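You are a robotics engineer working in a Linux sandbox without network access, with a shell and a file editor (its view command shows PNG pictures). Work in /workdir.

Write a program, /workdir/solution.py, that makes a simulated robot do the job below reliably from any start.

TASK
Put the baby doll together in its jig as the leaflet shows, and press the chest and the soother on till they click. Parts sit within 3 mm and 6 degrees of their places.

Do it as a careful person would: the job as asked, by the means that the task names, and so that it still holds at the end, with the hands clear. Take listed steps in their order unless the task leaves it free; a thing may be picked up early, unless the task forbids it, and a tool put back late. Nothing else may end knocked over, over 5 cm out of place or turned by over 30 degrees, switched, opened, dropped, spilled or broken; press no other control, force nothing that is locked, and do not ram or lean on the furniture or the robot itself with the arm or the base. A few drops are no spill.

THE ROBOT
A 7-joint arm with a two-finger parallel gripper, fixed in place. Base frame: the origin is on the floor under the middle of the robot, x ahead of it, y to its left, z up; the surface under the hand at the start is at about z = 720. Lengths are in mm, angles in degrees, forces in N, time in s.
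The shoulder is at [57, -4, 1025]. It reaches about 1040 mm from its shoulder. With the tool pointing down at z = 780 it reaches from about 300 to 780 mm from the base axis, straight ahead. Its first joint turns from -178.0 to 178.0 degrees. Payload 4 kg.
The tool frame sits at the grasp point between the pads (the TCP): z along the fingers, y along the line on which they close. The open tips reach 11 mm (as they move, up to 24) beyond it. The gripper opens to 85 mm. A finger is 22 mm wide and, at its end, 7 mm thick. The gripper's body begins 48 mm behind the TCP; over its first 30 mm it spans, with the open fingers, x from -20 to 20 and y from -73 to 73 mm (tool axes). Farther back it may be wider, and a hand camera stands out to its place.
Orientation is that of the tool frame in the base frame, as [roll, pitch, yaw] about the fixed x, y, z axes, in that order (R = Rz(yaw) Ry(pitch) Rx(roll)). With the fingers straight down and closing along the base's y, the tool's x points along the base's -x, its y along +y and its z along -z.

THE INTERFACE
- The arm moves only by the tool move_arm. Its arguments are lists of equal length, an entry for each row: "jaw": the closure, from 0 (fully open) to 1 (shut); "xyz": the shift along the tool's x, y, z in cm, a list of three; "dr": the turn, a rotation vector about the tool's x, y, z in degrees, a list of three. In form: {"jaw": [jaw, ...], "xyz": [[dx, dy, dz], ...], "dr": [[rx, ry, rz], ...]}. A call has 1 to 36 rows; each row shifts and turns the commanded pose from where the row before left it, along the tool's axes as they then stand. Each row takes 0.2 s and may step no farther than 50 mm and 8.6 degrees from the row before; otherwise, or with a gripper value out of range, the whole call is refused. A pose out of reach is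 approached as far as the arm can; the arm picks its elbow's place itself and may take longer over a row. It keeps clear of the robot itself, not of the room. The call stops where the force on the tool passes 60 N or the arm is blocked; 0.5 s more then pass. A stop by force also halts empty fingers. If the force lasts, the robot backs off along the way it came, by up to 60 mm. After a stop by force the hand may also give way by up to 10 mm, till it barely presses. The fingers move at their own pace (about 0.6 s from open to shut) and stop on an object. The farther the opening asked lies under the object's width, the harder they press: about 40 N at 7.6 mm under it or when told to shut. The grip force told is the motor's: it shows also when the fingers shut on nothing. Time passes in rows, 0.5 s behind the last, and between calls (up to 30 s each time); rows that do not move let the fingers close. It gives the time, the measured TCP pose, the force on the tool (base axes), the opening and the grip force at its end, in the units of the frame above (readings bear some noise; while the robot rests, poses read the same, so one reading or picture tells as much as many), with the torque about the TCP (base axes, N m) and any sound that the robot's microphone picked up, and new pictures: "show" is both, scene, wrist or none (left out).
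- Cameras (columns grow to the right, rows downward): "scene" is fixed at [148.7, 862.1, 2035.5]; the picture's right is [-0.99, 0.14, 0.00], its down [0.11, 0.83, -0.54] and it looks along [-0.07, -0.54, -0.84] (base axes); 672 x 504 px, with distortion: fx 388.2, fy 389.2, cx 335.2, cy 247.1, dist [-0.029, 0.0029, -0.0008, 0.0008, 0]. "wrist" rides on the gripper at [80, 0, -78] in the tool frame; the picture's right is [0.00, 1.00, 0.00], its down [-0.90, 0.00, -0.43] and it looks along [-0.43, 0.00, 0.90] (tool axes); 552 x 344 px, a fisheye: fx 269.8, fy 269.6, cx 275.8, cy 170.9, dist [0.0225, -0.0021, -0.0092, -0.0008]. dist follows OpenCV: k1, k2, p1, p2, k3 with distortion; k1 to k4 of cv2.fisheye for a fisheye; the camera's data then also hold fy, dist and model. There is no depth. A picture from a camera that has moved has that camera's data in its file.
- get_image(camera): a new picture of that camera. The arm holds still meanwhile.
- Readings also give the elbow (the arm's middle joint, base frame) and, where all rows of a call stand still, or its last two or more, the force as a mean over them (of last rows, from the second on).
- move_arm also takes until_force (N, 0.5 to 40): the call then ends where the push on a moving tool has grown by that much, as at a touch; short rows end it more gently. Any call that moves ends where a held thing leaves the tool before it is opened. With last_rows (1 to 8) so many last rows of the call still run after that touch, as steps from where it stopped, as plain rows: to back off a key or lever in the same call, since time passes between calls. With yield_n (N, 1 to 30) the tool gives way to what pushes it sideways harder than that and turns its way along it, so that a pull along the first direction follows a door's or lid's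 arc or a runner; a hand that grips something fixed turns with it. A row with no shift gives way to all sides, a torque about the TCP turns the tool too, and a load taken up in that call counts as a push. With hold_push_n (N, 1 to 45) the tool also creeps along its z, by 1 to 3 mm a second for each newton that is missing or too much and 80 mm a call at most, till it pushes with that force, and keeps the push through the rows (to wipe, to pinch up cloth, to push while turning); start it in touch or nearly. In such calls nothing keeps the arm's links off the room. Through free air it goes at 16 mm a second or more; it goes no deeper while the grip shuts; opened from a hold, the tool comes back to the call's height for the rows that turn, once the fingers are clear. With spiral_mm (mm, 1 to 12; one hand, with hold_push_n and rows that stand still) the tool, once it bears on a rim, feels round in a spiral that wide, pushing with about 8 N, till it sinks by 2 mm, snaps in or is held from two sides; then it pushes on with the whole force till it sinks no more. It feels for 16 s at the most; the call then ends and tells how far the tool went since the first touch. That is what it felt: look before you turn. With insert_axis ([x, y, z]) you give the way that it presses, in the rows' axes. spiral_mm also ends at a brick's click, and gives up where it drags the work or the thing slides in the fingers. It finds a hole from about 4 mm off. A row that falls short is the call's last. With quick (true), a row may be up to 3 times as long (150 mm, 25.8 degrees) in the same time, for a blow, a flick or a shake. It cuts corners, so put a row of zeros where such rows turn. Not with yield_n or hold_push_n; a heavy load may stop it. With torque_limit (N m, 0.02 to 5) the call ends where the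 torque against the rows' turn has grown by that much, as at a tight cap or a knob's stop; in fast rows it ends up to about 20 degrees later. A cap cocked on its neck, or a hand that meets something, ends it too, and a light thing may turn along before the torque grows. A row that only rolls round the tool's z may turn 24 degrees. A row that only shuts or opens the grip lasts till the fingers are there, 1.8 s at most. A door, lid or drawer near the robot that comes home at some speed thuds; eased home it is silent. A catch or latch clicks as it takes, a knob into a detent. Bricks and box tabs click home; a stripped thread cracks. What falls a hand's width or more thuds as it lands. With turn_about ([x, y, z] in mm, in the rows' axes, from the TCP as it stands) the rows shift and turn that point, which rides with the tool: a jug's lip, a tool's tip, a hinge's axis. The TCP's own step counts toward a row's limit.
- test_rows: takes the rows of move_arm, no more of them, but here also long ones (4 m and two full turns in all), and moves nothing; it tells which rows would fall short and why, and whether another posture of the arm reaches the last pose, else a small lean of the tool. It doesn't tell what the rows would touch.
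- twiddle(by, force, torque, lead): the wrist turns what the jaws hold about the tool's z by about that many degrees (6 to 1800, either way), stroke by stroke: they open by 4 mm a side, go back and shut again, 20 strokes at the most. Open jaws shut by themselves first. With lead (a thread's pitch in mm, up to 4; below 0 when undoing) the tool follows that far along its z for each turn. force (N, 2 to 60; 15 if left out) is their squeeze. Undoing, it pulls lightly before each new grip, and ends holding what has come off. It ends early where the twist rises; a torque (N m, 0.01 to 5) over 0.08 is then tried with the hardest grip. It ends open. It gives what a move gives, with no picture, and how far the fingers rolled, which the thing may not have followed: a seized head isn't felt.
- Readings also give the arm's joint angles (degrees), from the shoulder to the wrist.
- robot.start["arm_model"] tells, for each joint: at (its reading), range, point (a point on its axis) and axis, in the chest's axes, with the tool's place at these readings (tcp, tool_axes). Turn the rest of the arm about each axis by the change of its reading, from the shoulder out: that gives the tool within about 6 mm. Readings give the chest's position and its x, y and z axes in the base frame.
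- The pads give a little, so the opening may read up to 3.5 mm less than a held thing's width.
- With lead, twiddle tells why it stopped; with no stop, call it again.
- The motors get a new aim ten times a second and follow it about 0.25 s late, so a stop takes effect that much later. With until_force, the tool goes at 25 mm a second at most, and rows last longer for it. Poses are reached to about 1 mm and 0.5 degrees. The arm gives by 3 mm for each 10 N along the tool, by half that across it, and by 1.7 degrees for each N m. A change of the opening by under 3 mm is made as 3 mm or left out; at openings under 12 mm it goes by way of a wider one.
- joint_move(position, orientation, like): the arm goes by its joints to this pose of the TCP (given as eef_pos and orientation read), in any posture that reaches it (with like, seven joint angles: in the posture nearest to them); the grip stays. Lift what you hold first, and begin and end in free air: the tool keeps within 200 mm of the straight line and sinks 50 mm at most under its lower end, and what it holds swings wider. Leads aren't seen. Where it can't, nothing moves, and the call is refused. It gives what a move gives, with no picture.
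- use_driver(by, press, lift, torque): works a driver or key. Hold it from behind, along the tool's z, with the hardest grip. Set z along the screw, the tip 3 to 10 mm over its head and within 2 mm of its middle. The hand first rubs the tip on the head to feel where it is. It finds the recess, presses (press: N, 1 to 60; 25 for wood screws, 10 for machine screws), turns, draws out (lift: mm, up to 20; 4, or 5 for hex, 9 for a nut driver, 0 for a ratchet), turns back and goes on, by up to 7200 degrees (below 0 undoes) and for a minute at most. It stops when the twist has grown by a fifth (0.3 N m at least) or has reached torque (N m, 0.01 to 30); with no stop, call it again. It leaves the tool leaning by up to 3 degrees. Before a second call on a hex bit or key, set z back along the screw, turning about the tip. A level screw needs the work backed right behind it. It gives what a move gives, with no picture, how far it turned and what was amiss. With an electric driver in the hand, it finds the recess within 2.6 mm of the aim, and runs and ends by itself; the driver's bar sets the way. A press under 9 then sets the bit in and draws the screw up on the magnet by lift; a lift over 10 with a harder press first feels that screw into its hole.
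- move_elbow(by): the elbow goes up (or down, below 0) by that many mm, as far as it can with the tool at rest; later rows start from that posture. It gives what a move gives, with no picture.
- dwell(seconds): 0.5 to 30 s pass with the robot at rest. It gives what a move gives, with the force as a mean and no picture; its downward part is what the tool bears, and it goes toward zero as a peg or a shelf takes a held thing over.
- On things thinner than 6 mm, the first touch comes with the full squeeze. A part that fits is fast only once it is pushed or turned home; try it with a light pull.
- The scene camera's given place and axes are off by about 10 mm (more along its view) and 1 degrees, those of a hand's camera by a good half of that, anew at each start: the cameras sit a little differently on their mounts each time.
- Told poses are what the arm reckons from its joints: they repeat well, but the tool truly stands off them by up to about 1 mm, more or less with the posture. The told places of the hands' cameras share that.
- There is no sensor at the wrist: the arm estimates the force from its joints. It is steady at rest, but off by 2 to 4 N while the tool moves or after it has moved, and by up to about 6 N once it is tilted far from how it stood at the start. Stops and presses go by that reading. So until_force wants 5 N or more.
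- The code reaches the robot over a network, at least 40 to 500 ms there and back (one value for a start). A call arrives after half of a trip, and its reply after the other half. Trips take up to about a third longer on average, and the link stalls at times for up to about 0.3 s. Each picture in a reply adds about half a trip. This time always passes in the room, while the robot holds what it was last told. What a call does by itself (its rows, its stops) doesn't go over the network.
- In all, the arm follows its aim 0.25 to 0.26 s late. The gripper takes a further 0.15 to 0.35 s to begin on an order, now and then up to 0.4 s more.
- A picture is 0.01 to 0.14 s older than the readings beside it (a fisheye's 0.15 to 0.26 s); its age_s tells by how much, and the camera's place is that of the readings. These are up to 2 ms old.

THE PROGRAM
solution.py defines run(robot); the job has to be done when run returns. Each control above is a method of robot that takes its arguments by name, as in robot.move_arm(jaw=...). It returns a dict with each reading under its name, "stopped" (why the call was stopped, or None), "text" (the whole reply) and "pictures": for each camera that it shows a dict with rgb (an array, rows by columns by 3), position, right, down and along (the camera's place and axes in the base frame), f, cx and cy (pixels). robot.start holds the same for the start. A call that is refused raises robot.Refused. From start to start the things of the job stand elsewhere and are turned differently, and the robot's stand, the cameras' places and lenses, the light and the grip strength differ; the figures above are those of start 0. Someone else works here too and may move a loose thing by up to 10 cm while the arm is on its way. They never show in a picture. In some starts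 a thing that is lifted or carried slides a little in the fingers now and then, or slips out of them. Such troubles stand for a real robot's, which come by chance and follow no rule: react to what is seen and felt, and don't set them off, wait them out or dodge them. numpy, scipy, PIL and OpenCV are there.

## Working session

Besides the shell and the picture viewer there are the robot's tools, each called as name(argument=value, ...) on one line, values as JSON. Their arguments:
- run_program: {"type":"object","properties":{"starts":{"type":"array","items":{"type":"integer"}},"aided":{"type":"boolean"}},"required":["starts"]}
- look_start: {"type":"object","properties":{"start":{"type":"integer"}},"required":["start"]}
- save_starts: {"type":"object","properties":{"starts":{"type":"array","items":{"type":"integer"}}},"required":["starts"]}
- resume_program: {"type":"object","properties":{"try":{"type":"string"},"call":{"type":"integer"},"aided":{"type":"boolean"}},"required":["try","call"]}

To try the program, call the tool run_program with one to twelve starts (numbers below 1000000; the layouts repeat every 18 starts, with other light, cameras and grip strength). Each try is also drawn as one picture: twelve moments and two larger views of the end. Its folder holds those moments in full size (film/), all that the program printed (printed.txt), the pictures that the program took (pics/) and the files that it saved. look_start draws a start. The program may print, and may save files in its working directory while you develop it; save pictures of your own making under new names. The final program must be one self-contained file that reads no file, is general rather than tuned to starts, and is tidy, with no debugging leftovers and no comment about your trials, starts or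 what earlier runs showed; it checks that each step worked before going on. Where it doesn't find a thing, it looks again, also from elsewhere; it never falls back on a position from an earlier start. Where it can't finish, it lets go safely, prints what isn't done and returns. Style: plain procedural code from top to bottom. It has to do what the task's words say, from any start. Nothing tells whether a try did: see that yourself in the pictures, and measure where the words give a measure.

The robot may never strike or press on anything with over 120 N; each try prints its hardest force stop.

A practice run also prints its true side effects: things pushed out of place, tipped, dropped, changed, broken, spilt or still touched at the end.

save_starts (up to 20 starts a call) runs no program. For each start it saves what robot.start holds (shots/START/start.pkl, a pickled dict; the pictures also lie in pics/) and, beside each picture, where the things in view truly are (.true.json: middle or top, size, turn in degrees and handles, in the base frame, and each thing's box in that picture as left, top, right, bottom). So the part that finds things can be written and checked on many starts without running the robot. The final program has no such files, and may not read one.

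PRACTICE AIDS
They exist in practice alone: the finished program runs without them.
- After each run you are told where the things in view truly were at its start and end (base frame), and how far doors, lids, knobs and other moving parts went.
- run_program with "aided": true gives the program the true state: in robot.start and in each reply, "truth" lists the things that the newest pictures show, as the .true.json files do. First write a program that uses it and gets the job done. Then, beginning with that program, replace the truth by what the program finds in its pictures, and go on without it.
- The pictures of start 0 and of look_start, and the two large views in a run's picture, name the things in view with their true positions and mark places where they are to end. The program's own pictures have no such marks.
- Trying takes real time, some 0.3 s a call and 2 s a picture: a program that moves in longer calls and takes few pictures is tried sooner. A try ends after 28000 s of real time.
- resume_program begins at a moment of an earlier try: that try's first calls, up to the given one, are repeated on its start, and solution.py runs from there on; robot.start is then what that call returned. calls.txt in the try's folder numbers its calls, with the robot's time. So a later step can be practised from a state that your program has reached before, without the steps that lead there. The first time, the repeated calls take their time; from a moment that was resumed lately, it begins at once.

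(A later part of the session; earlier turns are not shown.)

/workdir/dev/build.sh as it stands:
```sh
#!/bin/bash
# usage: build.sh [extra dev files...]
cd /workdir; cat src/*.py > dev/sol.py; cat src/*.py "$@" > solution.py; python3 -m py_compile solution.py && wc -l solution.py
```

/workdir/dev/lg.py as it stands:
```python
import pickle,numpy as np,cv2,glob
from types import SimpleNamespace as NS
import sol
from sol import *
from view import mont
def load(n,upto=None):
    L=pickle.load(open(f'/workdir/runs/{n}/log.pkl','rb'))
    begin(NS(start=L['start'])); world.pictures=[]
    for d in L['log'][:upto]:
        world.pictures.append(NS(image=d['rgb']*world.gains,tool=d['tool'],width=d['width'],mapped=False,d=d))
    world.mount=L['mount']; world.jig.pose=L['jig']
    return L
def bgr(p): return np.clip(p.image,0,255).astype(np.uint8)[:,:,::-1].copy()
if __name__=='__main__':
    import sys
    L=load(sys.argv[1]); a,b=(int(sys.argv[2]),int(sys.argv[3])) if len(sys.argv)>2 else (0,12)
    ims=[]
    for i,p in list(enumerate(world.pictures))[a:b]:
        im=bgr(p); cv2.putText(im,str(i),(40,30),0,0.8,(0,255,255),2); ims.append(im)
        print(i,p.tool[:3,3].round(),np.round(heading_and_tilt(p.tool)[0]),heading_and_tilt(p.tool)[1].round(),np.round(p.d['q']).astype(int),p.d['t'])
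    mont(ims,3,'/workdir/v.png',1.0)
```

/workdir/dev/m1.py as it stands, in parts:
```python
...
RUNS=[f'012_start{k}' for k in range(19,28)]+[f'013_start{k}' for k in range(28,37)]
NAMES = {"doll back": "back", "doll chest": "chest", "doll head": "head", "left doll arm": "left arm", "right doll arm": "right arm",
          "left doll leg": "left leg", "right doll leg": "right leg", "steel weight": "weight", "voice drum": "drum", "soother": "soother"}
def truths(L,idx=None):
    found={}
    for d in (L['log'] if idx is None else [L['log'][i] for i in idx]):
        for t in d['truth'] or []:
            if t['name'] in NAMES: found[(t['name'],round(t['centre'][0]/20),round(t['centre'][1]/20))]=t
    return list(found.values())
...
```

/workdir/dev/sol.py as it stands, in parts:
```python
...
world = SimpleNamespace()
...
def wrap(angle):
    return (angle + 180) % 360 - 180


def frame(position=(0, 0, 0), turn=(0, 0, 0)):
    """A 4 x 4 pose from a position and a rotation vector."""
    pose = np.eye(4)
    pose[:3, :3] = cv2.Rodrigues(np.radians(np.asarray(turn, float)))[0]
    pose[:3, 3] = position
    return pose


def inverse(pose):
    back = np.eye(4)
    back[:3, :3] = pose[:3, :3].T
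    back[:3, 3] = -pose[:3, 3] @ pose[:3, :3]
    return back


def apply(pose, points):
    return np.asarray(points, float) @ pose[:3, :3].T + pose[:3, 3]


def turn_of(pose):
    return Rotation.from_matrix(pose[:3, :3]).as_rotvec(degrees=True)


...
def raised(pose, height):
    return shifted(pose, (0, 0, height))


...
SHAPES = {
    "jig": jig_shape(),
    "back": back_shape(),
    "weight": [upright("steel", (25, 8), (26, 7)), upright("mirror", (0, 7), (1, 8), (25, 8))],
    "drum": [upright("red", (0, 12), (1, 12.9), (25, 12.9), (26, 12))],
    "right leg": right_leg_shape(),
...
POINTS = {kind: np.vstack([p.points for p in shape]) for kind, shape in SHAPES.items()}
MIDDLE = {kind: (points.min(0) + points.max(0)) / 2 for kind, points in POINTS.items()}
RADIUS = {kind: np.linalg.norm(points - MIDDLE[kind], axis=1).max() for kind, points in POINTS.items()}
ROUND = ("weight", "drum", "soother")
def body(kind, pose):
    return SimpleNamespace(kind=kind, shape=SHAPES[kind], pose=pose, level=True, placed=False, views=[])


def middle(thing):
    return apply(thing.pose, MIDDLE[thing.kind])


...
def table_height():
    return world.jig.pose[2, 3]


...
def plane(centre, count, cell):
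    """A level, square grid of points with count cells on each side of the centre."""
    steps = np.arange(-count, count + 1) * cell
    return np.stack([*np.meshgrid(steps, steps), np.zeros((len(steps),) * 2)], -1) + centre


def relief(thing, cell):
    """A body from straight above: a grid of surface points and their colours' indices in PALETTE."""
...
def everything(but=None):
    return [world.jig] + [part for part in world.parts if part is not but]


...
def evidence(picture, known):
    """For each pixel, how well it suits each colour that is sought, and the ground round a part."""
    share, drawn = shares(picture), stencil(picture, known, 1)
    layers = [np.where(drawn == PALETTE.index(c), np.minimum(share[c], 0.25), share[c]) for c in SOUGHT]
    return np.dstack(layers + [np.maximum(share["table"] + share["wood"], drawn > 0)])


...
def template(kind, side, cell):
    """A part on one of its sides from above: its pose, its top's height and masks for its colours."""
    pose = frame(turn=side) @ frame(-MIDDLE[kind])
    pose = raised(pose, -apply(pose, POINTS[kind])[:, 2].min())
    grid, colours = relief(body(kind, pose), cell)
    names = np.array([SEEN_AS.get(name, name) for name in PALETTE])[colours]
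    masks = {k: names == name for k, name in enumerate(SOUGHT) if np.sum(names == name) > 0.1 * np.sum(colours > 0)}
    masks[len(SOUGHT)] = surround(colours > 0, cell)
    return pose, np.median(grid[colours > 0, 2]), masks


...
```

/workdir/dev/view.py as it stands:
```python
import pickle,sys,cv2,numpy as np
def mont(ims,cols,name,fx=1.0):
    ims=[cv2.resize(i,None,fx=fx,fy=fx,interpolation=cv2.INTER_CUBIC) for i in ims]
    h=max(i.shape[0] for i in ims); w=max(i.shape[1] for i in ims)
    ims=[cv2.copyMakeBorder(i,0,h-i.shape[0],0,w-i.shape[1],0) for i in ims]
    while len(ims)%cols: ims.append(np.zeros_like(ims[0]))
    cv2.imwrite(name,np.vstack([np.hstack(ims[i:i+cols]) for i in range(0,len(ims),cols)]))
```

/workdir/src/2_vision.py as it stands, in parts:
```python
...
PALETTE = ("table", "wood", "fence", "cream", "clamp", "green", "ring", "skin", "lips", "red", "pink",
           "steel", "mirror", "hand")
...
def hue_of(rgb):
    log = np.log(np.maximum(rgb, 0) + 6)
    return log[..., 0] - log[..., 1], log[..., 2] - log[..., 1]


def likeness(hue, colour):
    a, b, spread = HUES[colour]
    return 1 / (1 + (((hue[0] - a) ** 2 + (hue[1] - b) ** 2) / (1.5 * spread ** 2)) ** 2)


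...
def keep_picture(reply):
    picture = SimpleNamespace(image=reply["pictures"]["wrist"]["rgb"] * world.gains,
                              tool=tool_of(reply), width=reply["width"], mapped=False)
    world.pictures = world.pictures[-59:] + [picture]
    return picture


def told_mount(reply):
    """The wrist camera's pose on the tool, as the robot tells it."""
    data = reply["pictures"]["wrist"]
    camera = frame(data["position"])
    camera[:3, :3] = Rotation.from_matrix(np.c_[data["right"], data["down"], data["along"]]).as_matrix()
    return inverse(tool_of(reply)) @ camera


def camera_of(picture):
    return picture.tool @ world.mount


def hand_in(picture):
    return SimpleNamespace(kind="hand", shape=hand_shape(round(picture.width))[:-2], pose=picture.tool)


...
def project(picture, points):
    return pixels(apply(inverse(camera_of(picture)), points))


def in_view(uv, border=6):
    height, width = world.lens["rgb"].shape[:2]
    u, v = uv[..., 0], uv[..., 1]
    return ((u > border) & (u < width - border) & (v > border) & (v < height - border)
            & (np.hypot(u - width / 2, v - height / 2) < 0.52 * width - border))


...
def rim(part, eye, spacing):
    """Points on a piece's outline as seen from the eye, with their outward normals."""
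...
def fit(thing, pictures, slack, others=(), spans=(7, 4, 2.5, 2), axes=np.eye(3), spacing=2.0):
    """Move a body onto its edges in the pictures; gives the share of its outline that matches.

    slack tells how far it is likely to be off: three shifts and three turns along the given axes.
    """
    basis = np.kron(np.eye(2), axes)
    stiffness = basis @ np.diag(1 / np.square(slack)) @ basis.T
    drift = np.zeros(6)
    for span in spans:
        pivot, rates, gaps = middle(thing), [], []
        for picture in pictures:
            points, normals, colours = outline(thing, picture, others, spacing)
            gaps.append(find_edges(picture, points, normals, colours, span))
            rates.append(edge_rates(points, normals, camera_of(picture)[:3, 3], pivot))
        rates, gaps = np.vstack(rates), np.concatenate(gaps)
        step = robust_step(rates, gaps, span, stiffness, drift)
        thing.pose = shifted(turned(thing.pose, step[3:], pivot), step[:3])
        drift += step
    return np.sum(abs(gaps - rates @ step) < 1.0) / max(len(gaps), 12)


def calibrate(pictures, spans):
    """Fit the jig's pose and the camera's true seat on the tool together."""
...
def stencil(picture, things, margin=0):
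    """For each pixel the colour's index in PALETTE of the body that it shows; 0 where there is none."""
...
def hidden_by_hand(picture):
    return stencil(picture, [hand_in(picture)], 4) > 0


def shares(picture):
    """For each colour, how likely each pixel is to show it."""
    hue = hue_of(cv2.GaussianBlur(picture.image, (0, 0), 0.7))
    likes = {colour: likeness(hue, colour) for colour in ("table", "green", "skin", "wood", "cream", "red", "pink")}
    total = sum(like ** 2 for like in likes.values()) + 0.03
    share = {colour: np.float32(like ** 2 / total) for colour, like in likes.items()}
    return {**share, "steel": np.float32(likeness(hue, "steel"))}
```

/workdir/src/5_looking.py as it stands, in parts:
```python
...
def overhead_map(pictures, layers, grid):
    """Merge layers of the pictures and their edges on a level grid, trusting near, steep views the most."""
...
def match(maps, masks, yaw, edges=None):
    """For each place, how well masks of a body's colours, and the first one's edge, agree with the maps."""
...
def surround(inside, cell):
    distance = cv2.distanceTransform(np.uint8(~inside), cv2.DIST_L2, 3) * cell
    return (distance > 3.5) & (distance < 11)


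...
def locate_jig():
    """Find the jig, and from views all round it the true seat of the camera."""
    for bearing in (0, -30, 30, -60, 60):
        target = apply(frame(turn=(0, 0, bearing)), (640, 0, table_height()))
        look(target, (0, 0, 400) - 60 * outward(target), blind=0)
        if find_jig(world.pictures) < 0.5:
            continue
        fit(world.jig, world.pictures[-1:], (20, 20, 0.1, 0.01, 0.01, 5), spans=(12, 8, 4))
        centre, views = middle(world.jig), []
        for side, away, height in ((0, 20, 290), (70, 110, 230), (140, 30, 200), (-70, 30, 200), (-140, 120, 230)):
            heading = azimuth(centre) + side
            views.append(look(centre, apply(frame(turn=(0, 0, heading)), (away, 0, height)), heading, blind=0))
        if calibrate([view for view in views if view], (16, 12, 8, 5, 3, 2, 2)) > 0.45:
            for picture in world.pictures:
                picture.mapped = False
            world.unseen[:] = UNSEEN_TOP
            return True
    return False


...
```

View /workdir/v.png

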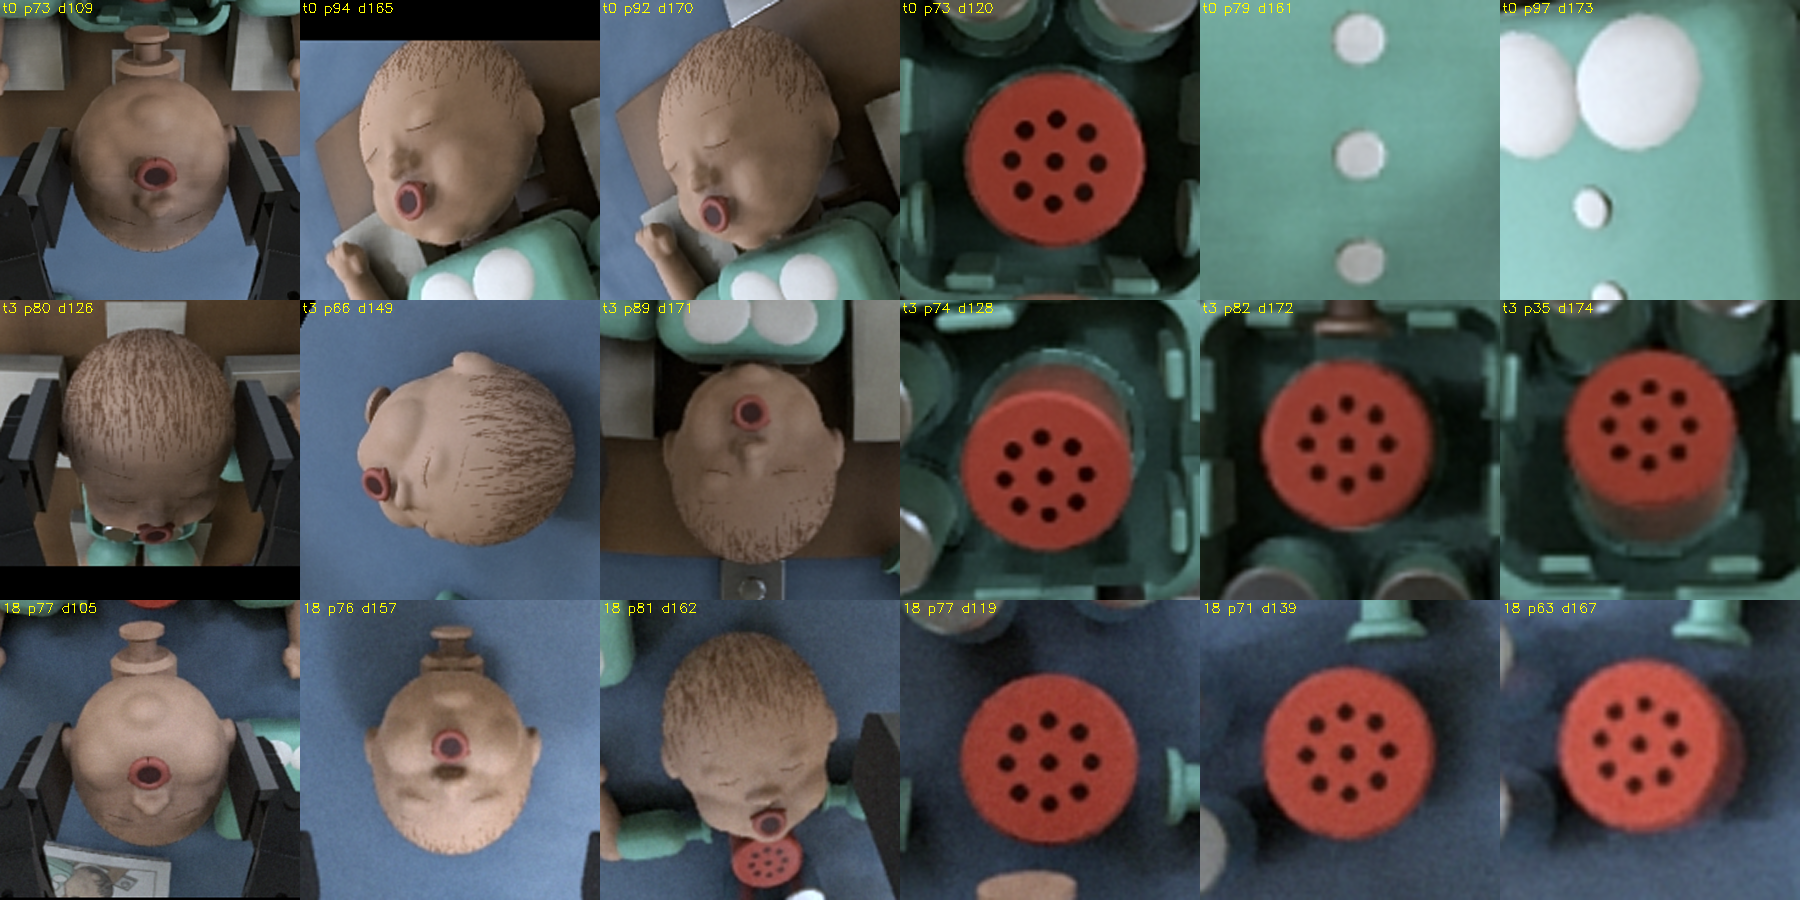

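```bash
cd /workdir && cat > src/6_finding.py <<'EOF'


# ----------------------------------------------------------- finding parts

# Turns that lay a part on the other sides on which it can come to rest.
ROLLS = [(angle, 0, 0) for angle in range(30, 360, 30)]
OTHER_SIDES = {"back": [(180, 0, 0)], "chest": [(180, 0, 0)], "head": ROLLS,
               "right leg": ROLLS, "left leg": ROLLS, "right arm": [(180, 0, 0)], "left arm": [(180, 0, 0)],
               "weight": [(0, 90, 0)], "drum": [(0, 90, 0)], "soother": [(0, 45, 0), (0, 98, 0), (0, 180, 0)]}
SOUGHT = ("green", "skin", "red", "pink", "steel", "cream", "lips")
SEEN_AS = {"ring": "green", "mirror": "steel"}


def evidence(picture, known):
    """For each pixel, how well it suits each colour that is sought, and the ground round a part."""
    share, drawn = shares(picture), stencil(picture, known, 1)
    layers = [np.where(drawn == PALETTE.index(c), np.minimum(share[c], 0.25), share[c]) for c in SOUGHT]
    return np.dstack(layers + [np.maximum(share["table"] + share["wood"], drawn > 0)])


@lru_cache(maxsize=None)
def template(kind, side, cell):
    """A part on one of its sides from above: its pose, its top's height and masks for its colours."""
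    pose = frame(turn=side) @ frame(-MIDDLE[kind])
    pose = raised(pose, -apply(pose, POINTS[kind])[:, 2].min())
    grid, colours = relief(body(kind, pose), cell)
    names = np.array([SEEN_AS.get(name, name) for name in PALETTE])[colours]
    masks = {k: names == name for k, name in enumerate(SOUGHT) if np.sum(names == name) > 4}
    masks[len(SOUGHT)] = surround(colours > 0, cell)
    return pose, np.median(grid[colours > 0, 2]), masks


def candidates(kind, side, grid, map_at, grounds, count):
    """Poses at which the template of a part on one of its sides agrees best with the maps."""
    pose, height, masks = template(kind, side, grid[0, 1, 0] - grid[0, 0, 0])
    yaws = [0] if kind in ROUND and side[1] % 180 == 0 else range(0, 360, 15 if kind in ROUND else 10)
    scores = np.array([[match([maps[k] for k in masks], list(masks.values()), yaw,
                              maps[-2:] if kind in ROUND else None) for yaw in yaws]
                       for maps in (map_at(6 * round((ground + height) / 6)) for ground in grounds)])
    for _ in range(count):
        level, turn, row, column = np.unravel_index(scores.argmax(), scores.shape)
        yield scores.max(), frame(grid[row, column] + (0, 0, grounds[level]), (0, 0, yaws[turn])) @ pose
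        near = np.linalg.norm(grid - grid[row, column], axis=-1) < RADIUS[kind]
        alike = abs(wrap(np.subtract(yaws, yaws[turn]))) < 45
        scores[np.ix_(range(len(grounds)), alike, near.any(1), near.any(0))] = 0


def best_views(pictures, point, count):
    """The pictures that show a point from nearest and steepest."""
    def merit(picture):
        offset, uv = camera_of(picture)[:3, 3] - point, project(picture, point)
        free = in_view(uv, 25) and not hidden_by_hand(picture)[int(uv[1]), int(uv[0])]
        return free * offset[2] ** 3 / np.linalg.norm(offset) ** 4
    return [picture for picture in sorted(pictures, key=merit)[-count:] if merit(picture) > 0]


def colour_credit(part, pictures):
    """How well the pictures have a part's colours where it is thought to be, from 0 to 1."""
    likes = {}
    for picture in pictures:
        drawn = stencil(picture, [part]) * ~hidden_by_hand(picture)
        for index in set(drawn.flat) - {0}:
            colour = SEEN_AS.get(PALETTE[index], PALETTE[index])
            like = likeness(hue_of(picture.image[drawn == index]), colour)
            likes.setdefault(colour, []).extend(np.maximum(like, 0.5 * (PALETTE[index] == "mirror")))
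    weights = [len(values) ** 0.3 for values in likes.values()]
    return np.average([np.mean(values) for values in likes.values()], weights=weights) if likes else 0.0
EOF
python3 - <<'EOF'
s=open('/workdir/src/2_vision.py').read()
s=s.replace('''    return {**share, "steel": np.float32(likeness(hue, "steel"))}''','''    return {**share, **{colour: np.float32(likeness(hue, colour)) for colour in ("steel", "lips")}}''')
s=s.replace('''    return stencil(picture, [hand_in(picture)], 4) > 0''','''    if picture.hand is None:
        picture.hand = stencil(picture, [hand_in(picture)], 4) > 0
    return picture.hand''')
s=s.replace('width=reply["width"], mapped=False)','width=reply["width"], mapped=False, hand=None)')
s=s.replace('''    return np.sum(abs(gaps - rates @ step) < 1.0) / max(len(gaps), 12)''','''    return np.sum(abs(gaps - rates @ step) < 1.0) / max(len(gaps), 12)''')
open('/workdir/src/2_vision.py','w').write(s)
s=open('/workdir/src/5_looking.py').read()
s=s.replace("picture.mapped = False","picture.mapped, picture.hand = False, None")
open('/workdir/src/5_looking.py','w').write(s)
EOF
sed -i 's/mapped=False,d=d/mapped=False,hand=None,d=d/' dev/lg.py
dev/build.sh; cd dev; cat > d1.py <<'EOF'
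from m1 import *
import time
def maps_for(pictures,centre,reach,cell):
    grid=plane(centre*(1,1,0)+(0,0,table_height()),int(reach/cell),cell)
    layers=[evidence(p,everything()) for p in pictures]
    return grid,lru_cache(None)(lambda h: overhead_map(pictures,layers,grid+(0,0,h)))
if __name__=='__main__':
  for n in RUNS[int(sys.argv[1])::2]:
    L=load(n); T=truths(L); out=[]; t0=time.time(); pics=world.pictures[1:]
    for kinds,cell,grounds in (([k for k in SHAPES if k not in ROUND and k!='jig'],3.0,(0,)),(ROUND,1.5,(0,6,12))):
        grid,m=maps_for(pics,middle(world.jig),480,cell)
        for kind in kinds:
            c=[]
            for s,pose in candidates(kind,(0,0,0),grid,m,grounds,6 if kind=='weight' else 4):
                b=body(kind,pose); v=best_views(pics,middle(b),4)
                if not v: continue
                e=fit(b,v,(6,6,3,0.5,0.5,0.01 if kind in ROUND else 10),everything(),spans=(8,5,3,2),spacing=2.5)
                c.append((s,e,colour_credit(b,v),b.pose))
            def ok(pose): return any(NAMES[t['name']]==kind and np.linalg.norm((apply(pose,MIDDLE[kind])-t['centre'])[:2])<5 and (kind in ROUND or abs(wrap(np.degrees(np.arctan2(pose[1,0],pose[0,0]))-t['yaw']))<12) for t in T)
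            c.sort(key=lambda x:-x[0]*x[1]*x[2])
            good=[x for x in c if ok(x[3])]; bad=[x for x in c if not ok(x[3])]
            f=lambda x:'%02.0f,%02.0f,%02.0f'%tuple(100*np.array(x[:3]))
            if kind=='weight': good=good[1:]
            out.append(f"{kind[0]+kind.split()[-1][:1]} {f(good[0]) if good else '--------'}/{f(bad[0]) if bad else '--------'}")
            if kind=='weight': out.append(str(apply(inverse(world.jig.pose),bad[0][3][:3,3]).round().astype(int).tolist()))
        world.parts=[body(NAMES[t['name']],frame(t['centre'],(0,0,t['yaw']))@frame(-MIDDLE[NAMES[t['name']]])) for t in T if NAMES[t['name']] not in ROUND]
    print(n[-2:],' '.join(out),round(time.time()-t0),flush=True)
EOF
python3 d1.py 0 > /tmp/a.txt & python3 d1.py 1 > /tmp/b.txt; wait; sort /tmp/a.txt /tmp/b.txt
```

```text
1384 solution.py
19 bb 84,89,85/84,58,85 rl 67,81,66/61,31,55 ll 66,87,72/55,30,49 ra 80,95,84/57,46,53 la 79,95,84/60,43,53 hh 66,88,82/55,20,55 cc 61,88,71/48,20,44 ww 80,95,66/84,45,68 [-338, -62, 13] dd 91,99,87/26,00,01 ss 66,74,91/38,86,81 11
20 bb 78,87,80/80,54,83 rl 77,92,82/66,35,63 ll 80,92,81/63,35,65 ra 79,82,81/57,50,56 la 80,95,88/64,31,75 hh 71,80,88/58,20,60 cc 80,86,87/56,24,60 ww 80,88,72/77,54,82 [11, -179, 3] dd 83,98,76/27,06,12 ss 88,95,90/34,16,40 11
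21 bb 86,85,86/86,57,85 rl 75,86,77/65,25,61 ll 73,94,78/67,38,65 ra 80,93,85/66,31,74 la 80,94,83/63,32,70 hh 63,92,83/52,21,63 cc 71,79,67/48,15,49 ww 86,91,73/74,73,82 [298, -12, 1] dd 83,100,83/25,00,02 ss 73,100,87/34,53,85 12
22 bb 87,88,85/87,55,84 rl 75,94,79/66,36,63 ll 74,90,80/67,35,64 ra 80,90,84/65,31,76 la 81,82,78/70,30,74 hh 68,92,87/62,21,58 cc 76,86,84/55,20,58 ww 75,92,75/75,46,81 [261, -25, 0] dd 86,82,79/33,00,10 ss 78,88,77/39,00,17 12
23 bb 87,83,84/87,56,84 rl 75,79,72/67,30,64 ll 75,85,79/61,37,57 ra 77,86,80/59,49,56 la 82,92,84/58,40,52 hh 67,88,79/57,26,68 cc 72,77,74/51,15,53 ww 81,79,75/75,55,75 [42, -238, 1] dd 83,85,77/30,00,01 ss 79,94,76/34,30,63 12
24 bb 87,86,90/87,55,90 rl 80,87,86/68,32,67 ll 80,89,85/72,31,72 ra 83,93,89/65,28,75 la 79,84,85/67,44,67 hh 74,87,84/64,18,56 cc 80,91,86/57,19,58 ww 88,88,71/82,64,91 [288, -144, -1] dd 87,82,66/25,04,13 ss 73,100,85/39,00,16 12
25 bb 82,79,81/82,48,81 rl 76,91,78/67,33,63 ll 75,90,81/68,32,64 ra 80,94,84/57,48,56 la 79,94,86/59,47,55 hh 73,91,86/55,18,55 cc 70,92,85/53,29,66 ww 79,83,72/69,56,78 [-337, 62, -7] dd 88,98,80/26,07,30 ss 69,97,78/33,00,05 12
26 bb 84,77,86/82,58,80 rl 76,87,81/65,35,65 ll 75,91,82/67,36,68 ra 80,87,87/69,50,70 la 80,94,88/59,42,53 hh 64,85,85/58,17,65 cc 83,96,84/53,31,42 ww 79,90,59/79,88,85 [310, 11, 3] dd 90,99,90/29,00,10 ss 81,92,87/38,79,81 12
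27 bb 85,44,74/85,32,74 rl 76,59,80/65,25,67 ll 73,42,78/67,23,62 ra 77,48,72/66,22,74 la 76,81,85/67,24,69 hh 67,47,81/55,18,53 cc --------/76,43,78 ww 81,47,65/78,52,82 [257, -170, 1] dd 81,88,84/28,00,01 ss 72,77,81/37,53,88 12
28 bb 90,85,91/90,64,91 rl 76,84,77/64,29,59 ll 71,90,76/67,30,57 ra 76,86,83/65,30,74 la 79,92,85/57,46,54 hh 68,93,82/58,16,62 cc 80,70,83/54,21,58 ww 81,86,56/82,77,80 [145, -173, -1] dd 91,93,91/29,00,01 ss 86,90,87/34,00,05 11
29 bb 81,80,77/79,54,82 rl 78,90,83/67,33,62 ll 77,90,79/70,36,66 ra 82,90,83/59,50,59 la 82,96,89/59,46,53 hh 69,90,83/62,22,61 cc 79,91,83/52,33,39 ww 86,88,69/76,55,81 [309, -46, 1] dd 64,58,80/26,00,01 ss 78,100,78/53,73,66 12
30 bb 88,83,84/88,59,84 rl 79,89,86/66,37,66 ll 74,94,81/72,34,70 ra 82,95,82/57,49,53 la 78,90,81/60,47,51 hh 67,93,77/63,22,70 cc 74,81,85/54,22,59 ww 83,93,67/74,70,87 [160, -201, -1] dd 86,84,86/29,00,01 ss 83,100,82/33,00,03 12
31 bb 82,74,91/82,48,91 rl 74,83,77/67,34,63 ll 74,87,81/62,32,65 ra 79,80,84/65,30,73 la 83,83,82/58,46,54 hh 68,89,85/60,14,58 cc 78,85,87/55,20,59 ww 73,78,70/56,64,86 [-190, 23, -7] dd 89,94,81/25,06,19 ss 84,98,83/37,79,79 12
32 bb 83,81,77/83,52,77 rl 81,92,84/68,32,68 ll 76,90,86/67,33,65 ra 79,89,84/66,27,75 la 81,92,83/68,32,72 hh 66,83,83/64,32,79 cc 80,87,89/57,23,61 ww --------/81,45,84 [258, -10, 0] dd 82,90,83/30,23,16 ss 90,95,88/33,47,67 11
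33 bb 86,87,91/86,55,90 rl 82,96,87/66,30,62 ll 78,83,79/68,30,70 ra 81,84,83/68,29,77 la 78,84,82/72,29,84 hh 66,87,84/57,18,63 cc 72,78,77/53,17,55 ww 74,76,70/77,57,82 [268, -24, -4] dd 85,79,66/31,05,11 ss 75,94,74/33,00,05 12
34 bb 88,74,77/80,53,84 rl 79,96,81/67,36,66 ll 80,93,84/65,37,65 ra 82,86,82/68,33,76 la 81,95,86/72,33,75 hh 65,96,85/58,20,64 cc 79,91,88/56,20,61 ww 79,66,83/72,74,79 [-43, -213, 0] dd 89,97,79/29,00,01 ss 72,94,77/33,00,05 12
35 bb 85,90,91/85,58,90 rl 80,88,81/67,30,64 ll 77,90,80/66,37,59 ra 79,93,85/67,32,76 la 81,85,85/58,45,54 hh 78,88,83/67,22,57 cc 84,83,79/55,17,55 ww 64,81,88/85,73,86 [-190, -146, 9] dd 83,89,67/39,45,96 ss 63,100,78/50,73,96 11
36 bb 83,89,89/83,57,88 rl 73,85,77/66,31,63 ll 72,89,79/64,30,65 ra 80,90,81/67,32,76 la 79,84,84/65,31,67 hh 70,93,85/62,17,64 cc 74,81,76/52,19,53 ww 76,87,59/75,49,81 [293, -153, 0] dd 83,98,81/25,06,32 ss 81,99,86/32,00,04 12
```

```bash
cd /workdir/dev && cat > d2.py <<'EOF'
from m1 import *
for n in RUNS:
    L=load(n); told=told_mount(L['start']); m0=world.mount.copy()
    r=calibrate(world.pictures[2:7],(3,2))
    print(n[-2:],round(r,2),world.jig.pose[:3,3].round(1),turn_of(world.jig.pose).round(1),(m0-told)[:3,3].round(1),turn_of(m0@inverse(told)).round(2),world.gains.round(2), (world.mount-m0)[:3,3].round(1))
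EOF
python3 d2.py; python3 lg.py 012_start27 0 12 >/dev/null
```

```text
19 0.84 [657.8 -57.3 720.5] [ -0.    0.  -90.2] [ 4.  -2.1 -6.2] [0.11 0.16 0.62] [0.91 1.   1.18] [ 0.1  0.1 -0.1]
20 0.86 [657.5 192.9 720.5] [  0.   -0.  -90.2] [-5.5  1.3  0.9] [-0.3  -0.3   1.07] [0.95 1.   1.12] [ 0.  0. -0.]
21 0.85 [658.3  41.7 720.2] [  0.    0.  -90.2] [ 4.  -0.7  1.8] [ 0.58 -0.63  0.35] [0.93 1.   1.11] [ 0.  0. -0.]
22 0.87 [657.8  41.7 720.3] [ -0.   0. -90.] [ 2.5 -9.3 -8.3] [-0.38 -0.17  0.02] [0.95 1.   1.11] [ 0.  -0.  -0.1]
23 0.89 [658.1  92.3 720.1] [  0.    0.  -89.7] [ 5.9 -1.9  8.9] [ 0.15 -0.18 -0.83] [0.87 1.   1.19] [ 0. -0.  0.]
24 0.82 [657.9 192.2 719.7] [ -0.   -0.  -90.1] [  8.1   0.2 -11.5] [ 0.18 -0.05 -0.09] [0.94 1.   1.11] [ 0.  0. -0.]
25 0.84 [658.5  42.3 719.6] [  0.   -0.  -90.2] [-5.8  2.   4.4] [ 0.14 -0.09 -0.03] [0.96 1.   1.12] [-0. -0.  0.]
26 0.82 [657.9 -56.5 720.7] [ -0.    0.  -89.9] [ 3.6 -3.2 -3.7] [-0.77 -0.11 -0.28] [0.93 1.   1.13] [ 0.1 -0.  -0.1]
27 0.82 [656.5  93.3 714.8] [  0.    0.  -88.6] [-6.9  2.3 17.2] [ 0.21  0.55 -1.01] [0.99 1.   1.05] [-0.2 -0.   0.6]
28 0.83 [658.   42.5 721.4] [ -0.   -0.  -90.2] [1.3 2.1 0.5] [ 0.34  0.17 -0.18] [0.91 1.   1.15] [ 0.1  0.  -0.1]
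29 0.86 [658.1  92.  719.7] [  0.   0. -90.] [-7.5 -2.9  4.9] [-0.34  0.44 -0.11] [0.92 1.   1.14] [-0.1 -0.   0.1]
30 0.84 [657.8 142.4 720. ] [ -0.   -0.  -90.1] [ 5.  -1.5 -3.4] [ 0.42 -0.17  0.29] [0.91 1.   1.12] [ 0.  0. -0.]
31 0.85 [658.1 -56.4 719.7] [ -0.   -0.  -89.9] [ 6.1 -3.5  2.9] [-0.21 -0.5  -0.28] [0.89 1.   1.17] [ 0. -0.  0.]
32 0.85 [707.5 192.4 718.4] [ -0.   -0.  -89.8] [-0.9  5.  -2. ] [-0.59  0.19 -0.71] [1.05 1.   1.06] [-0.  -0.   0.3]
33 0.81 [657.9  42.7 721.9] [  0.   -0.  -90.3] [-5.8 -4.5  2.6] [-0.31  0.1  -0.03] [0.91 1.   1.15] [ 0.1 -0.  -0.1]
34 0.87 [657.9 142.1 719.2] [ -0.    0.  -90.3] [ 5.2  1.7 -5.3] [-0.42 -0.73  0.46] [0.96 1.   1.09] [-0.   0.   0.1]
35 0.84 [ 602.5 -328.2  720.4] [  -0.     0.  -135.1] [-4.5 -1.  -4.7] [-0.11  0.19  0.44] [0.94 1.   1.17] [ 0.  -0.  -0.1]
36 0.86 [657.5  43.3 719.8] [  0.    0.  -89.8] [5.2 0.6 4.8] [-0.02 -0.34 -0.75] [0.91 1.   1.18] [-0. -0.  0.]
```

View /workdir/v.png

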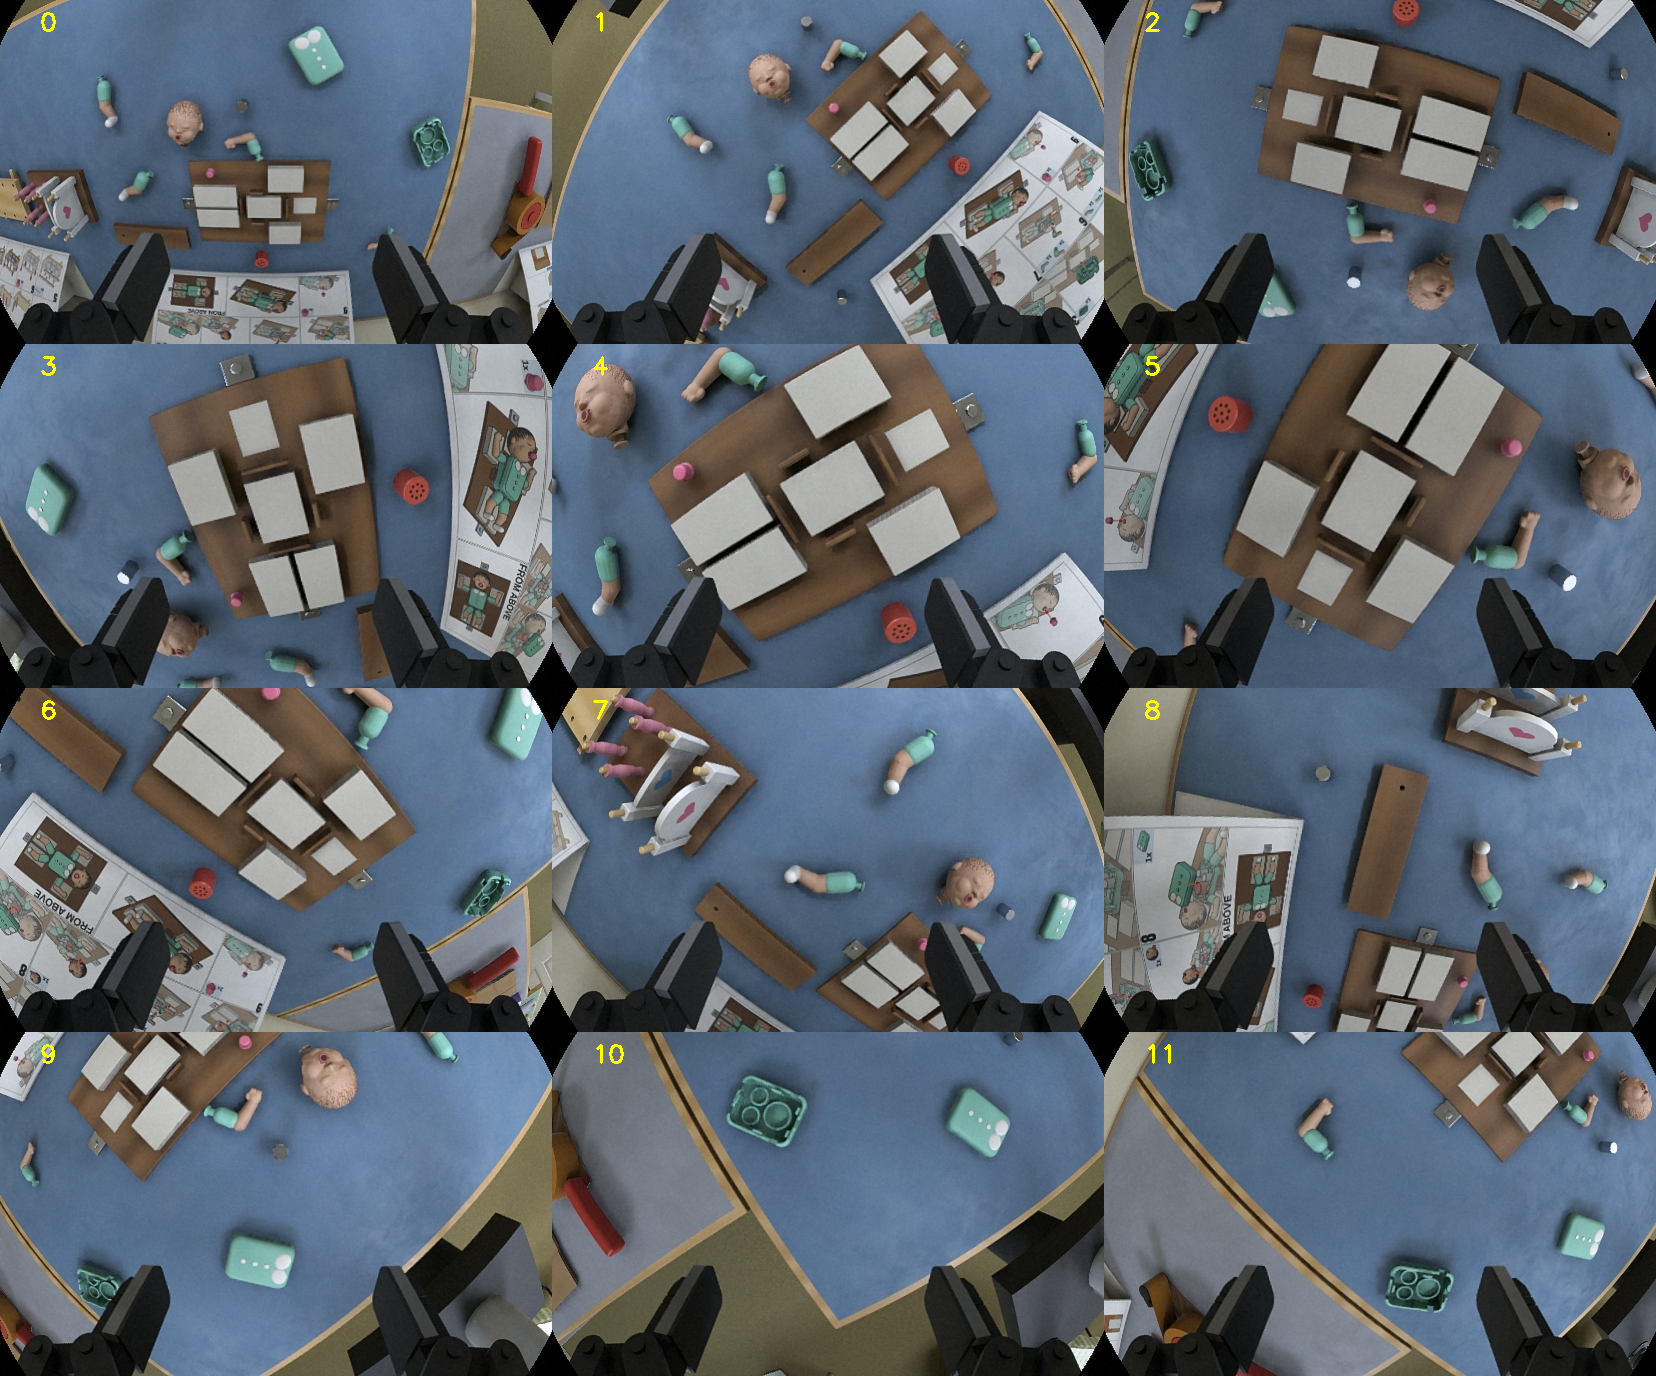

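```bash
cd /workdir/dev && cat > d3.py <<'EOF'
from m1 import *
ims=[]
for n in ('012_start21','012_start23','013_start30'):
    L=load(n); p=world.pictures[8]; print(p.width)
    im=cv2.resize(bgr(p)[210:344,20:532],None,fx=3.6,fy=3.6,interpolation=cv2.INTER_CUBIC); im=np.uint8(255*(im/255.)**0.6)
    h=hand_in(p); eye=world.mount[:3,3]
    for part in h.shape[:2]:
        pts,_=rim(part,eye,3.0)
        for u,v in project(p,apply(p.tool,pts)): cv2.circle(im,(int((u-20+.5)*3.6),int((v-210+.5)*3.6)),1,(0,255,255),-1)
    ims.append(im)
mont(ims,1,'/workdir/v.png')
EOF
python3 d3.py
```

```text
85.1
85.2
85.1
```

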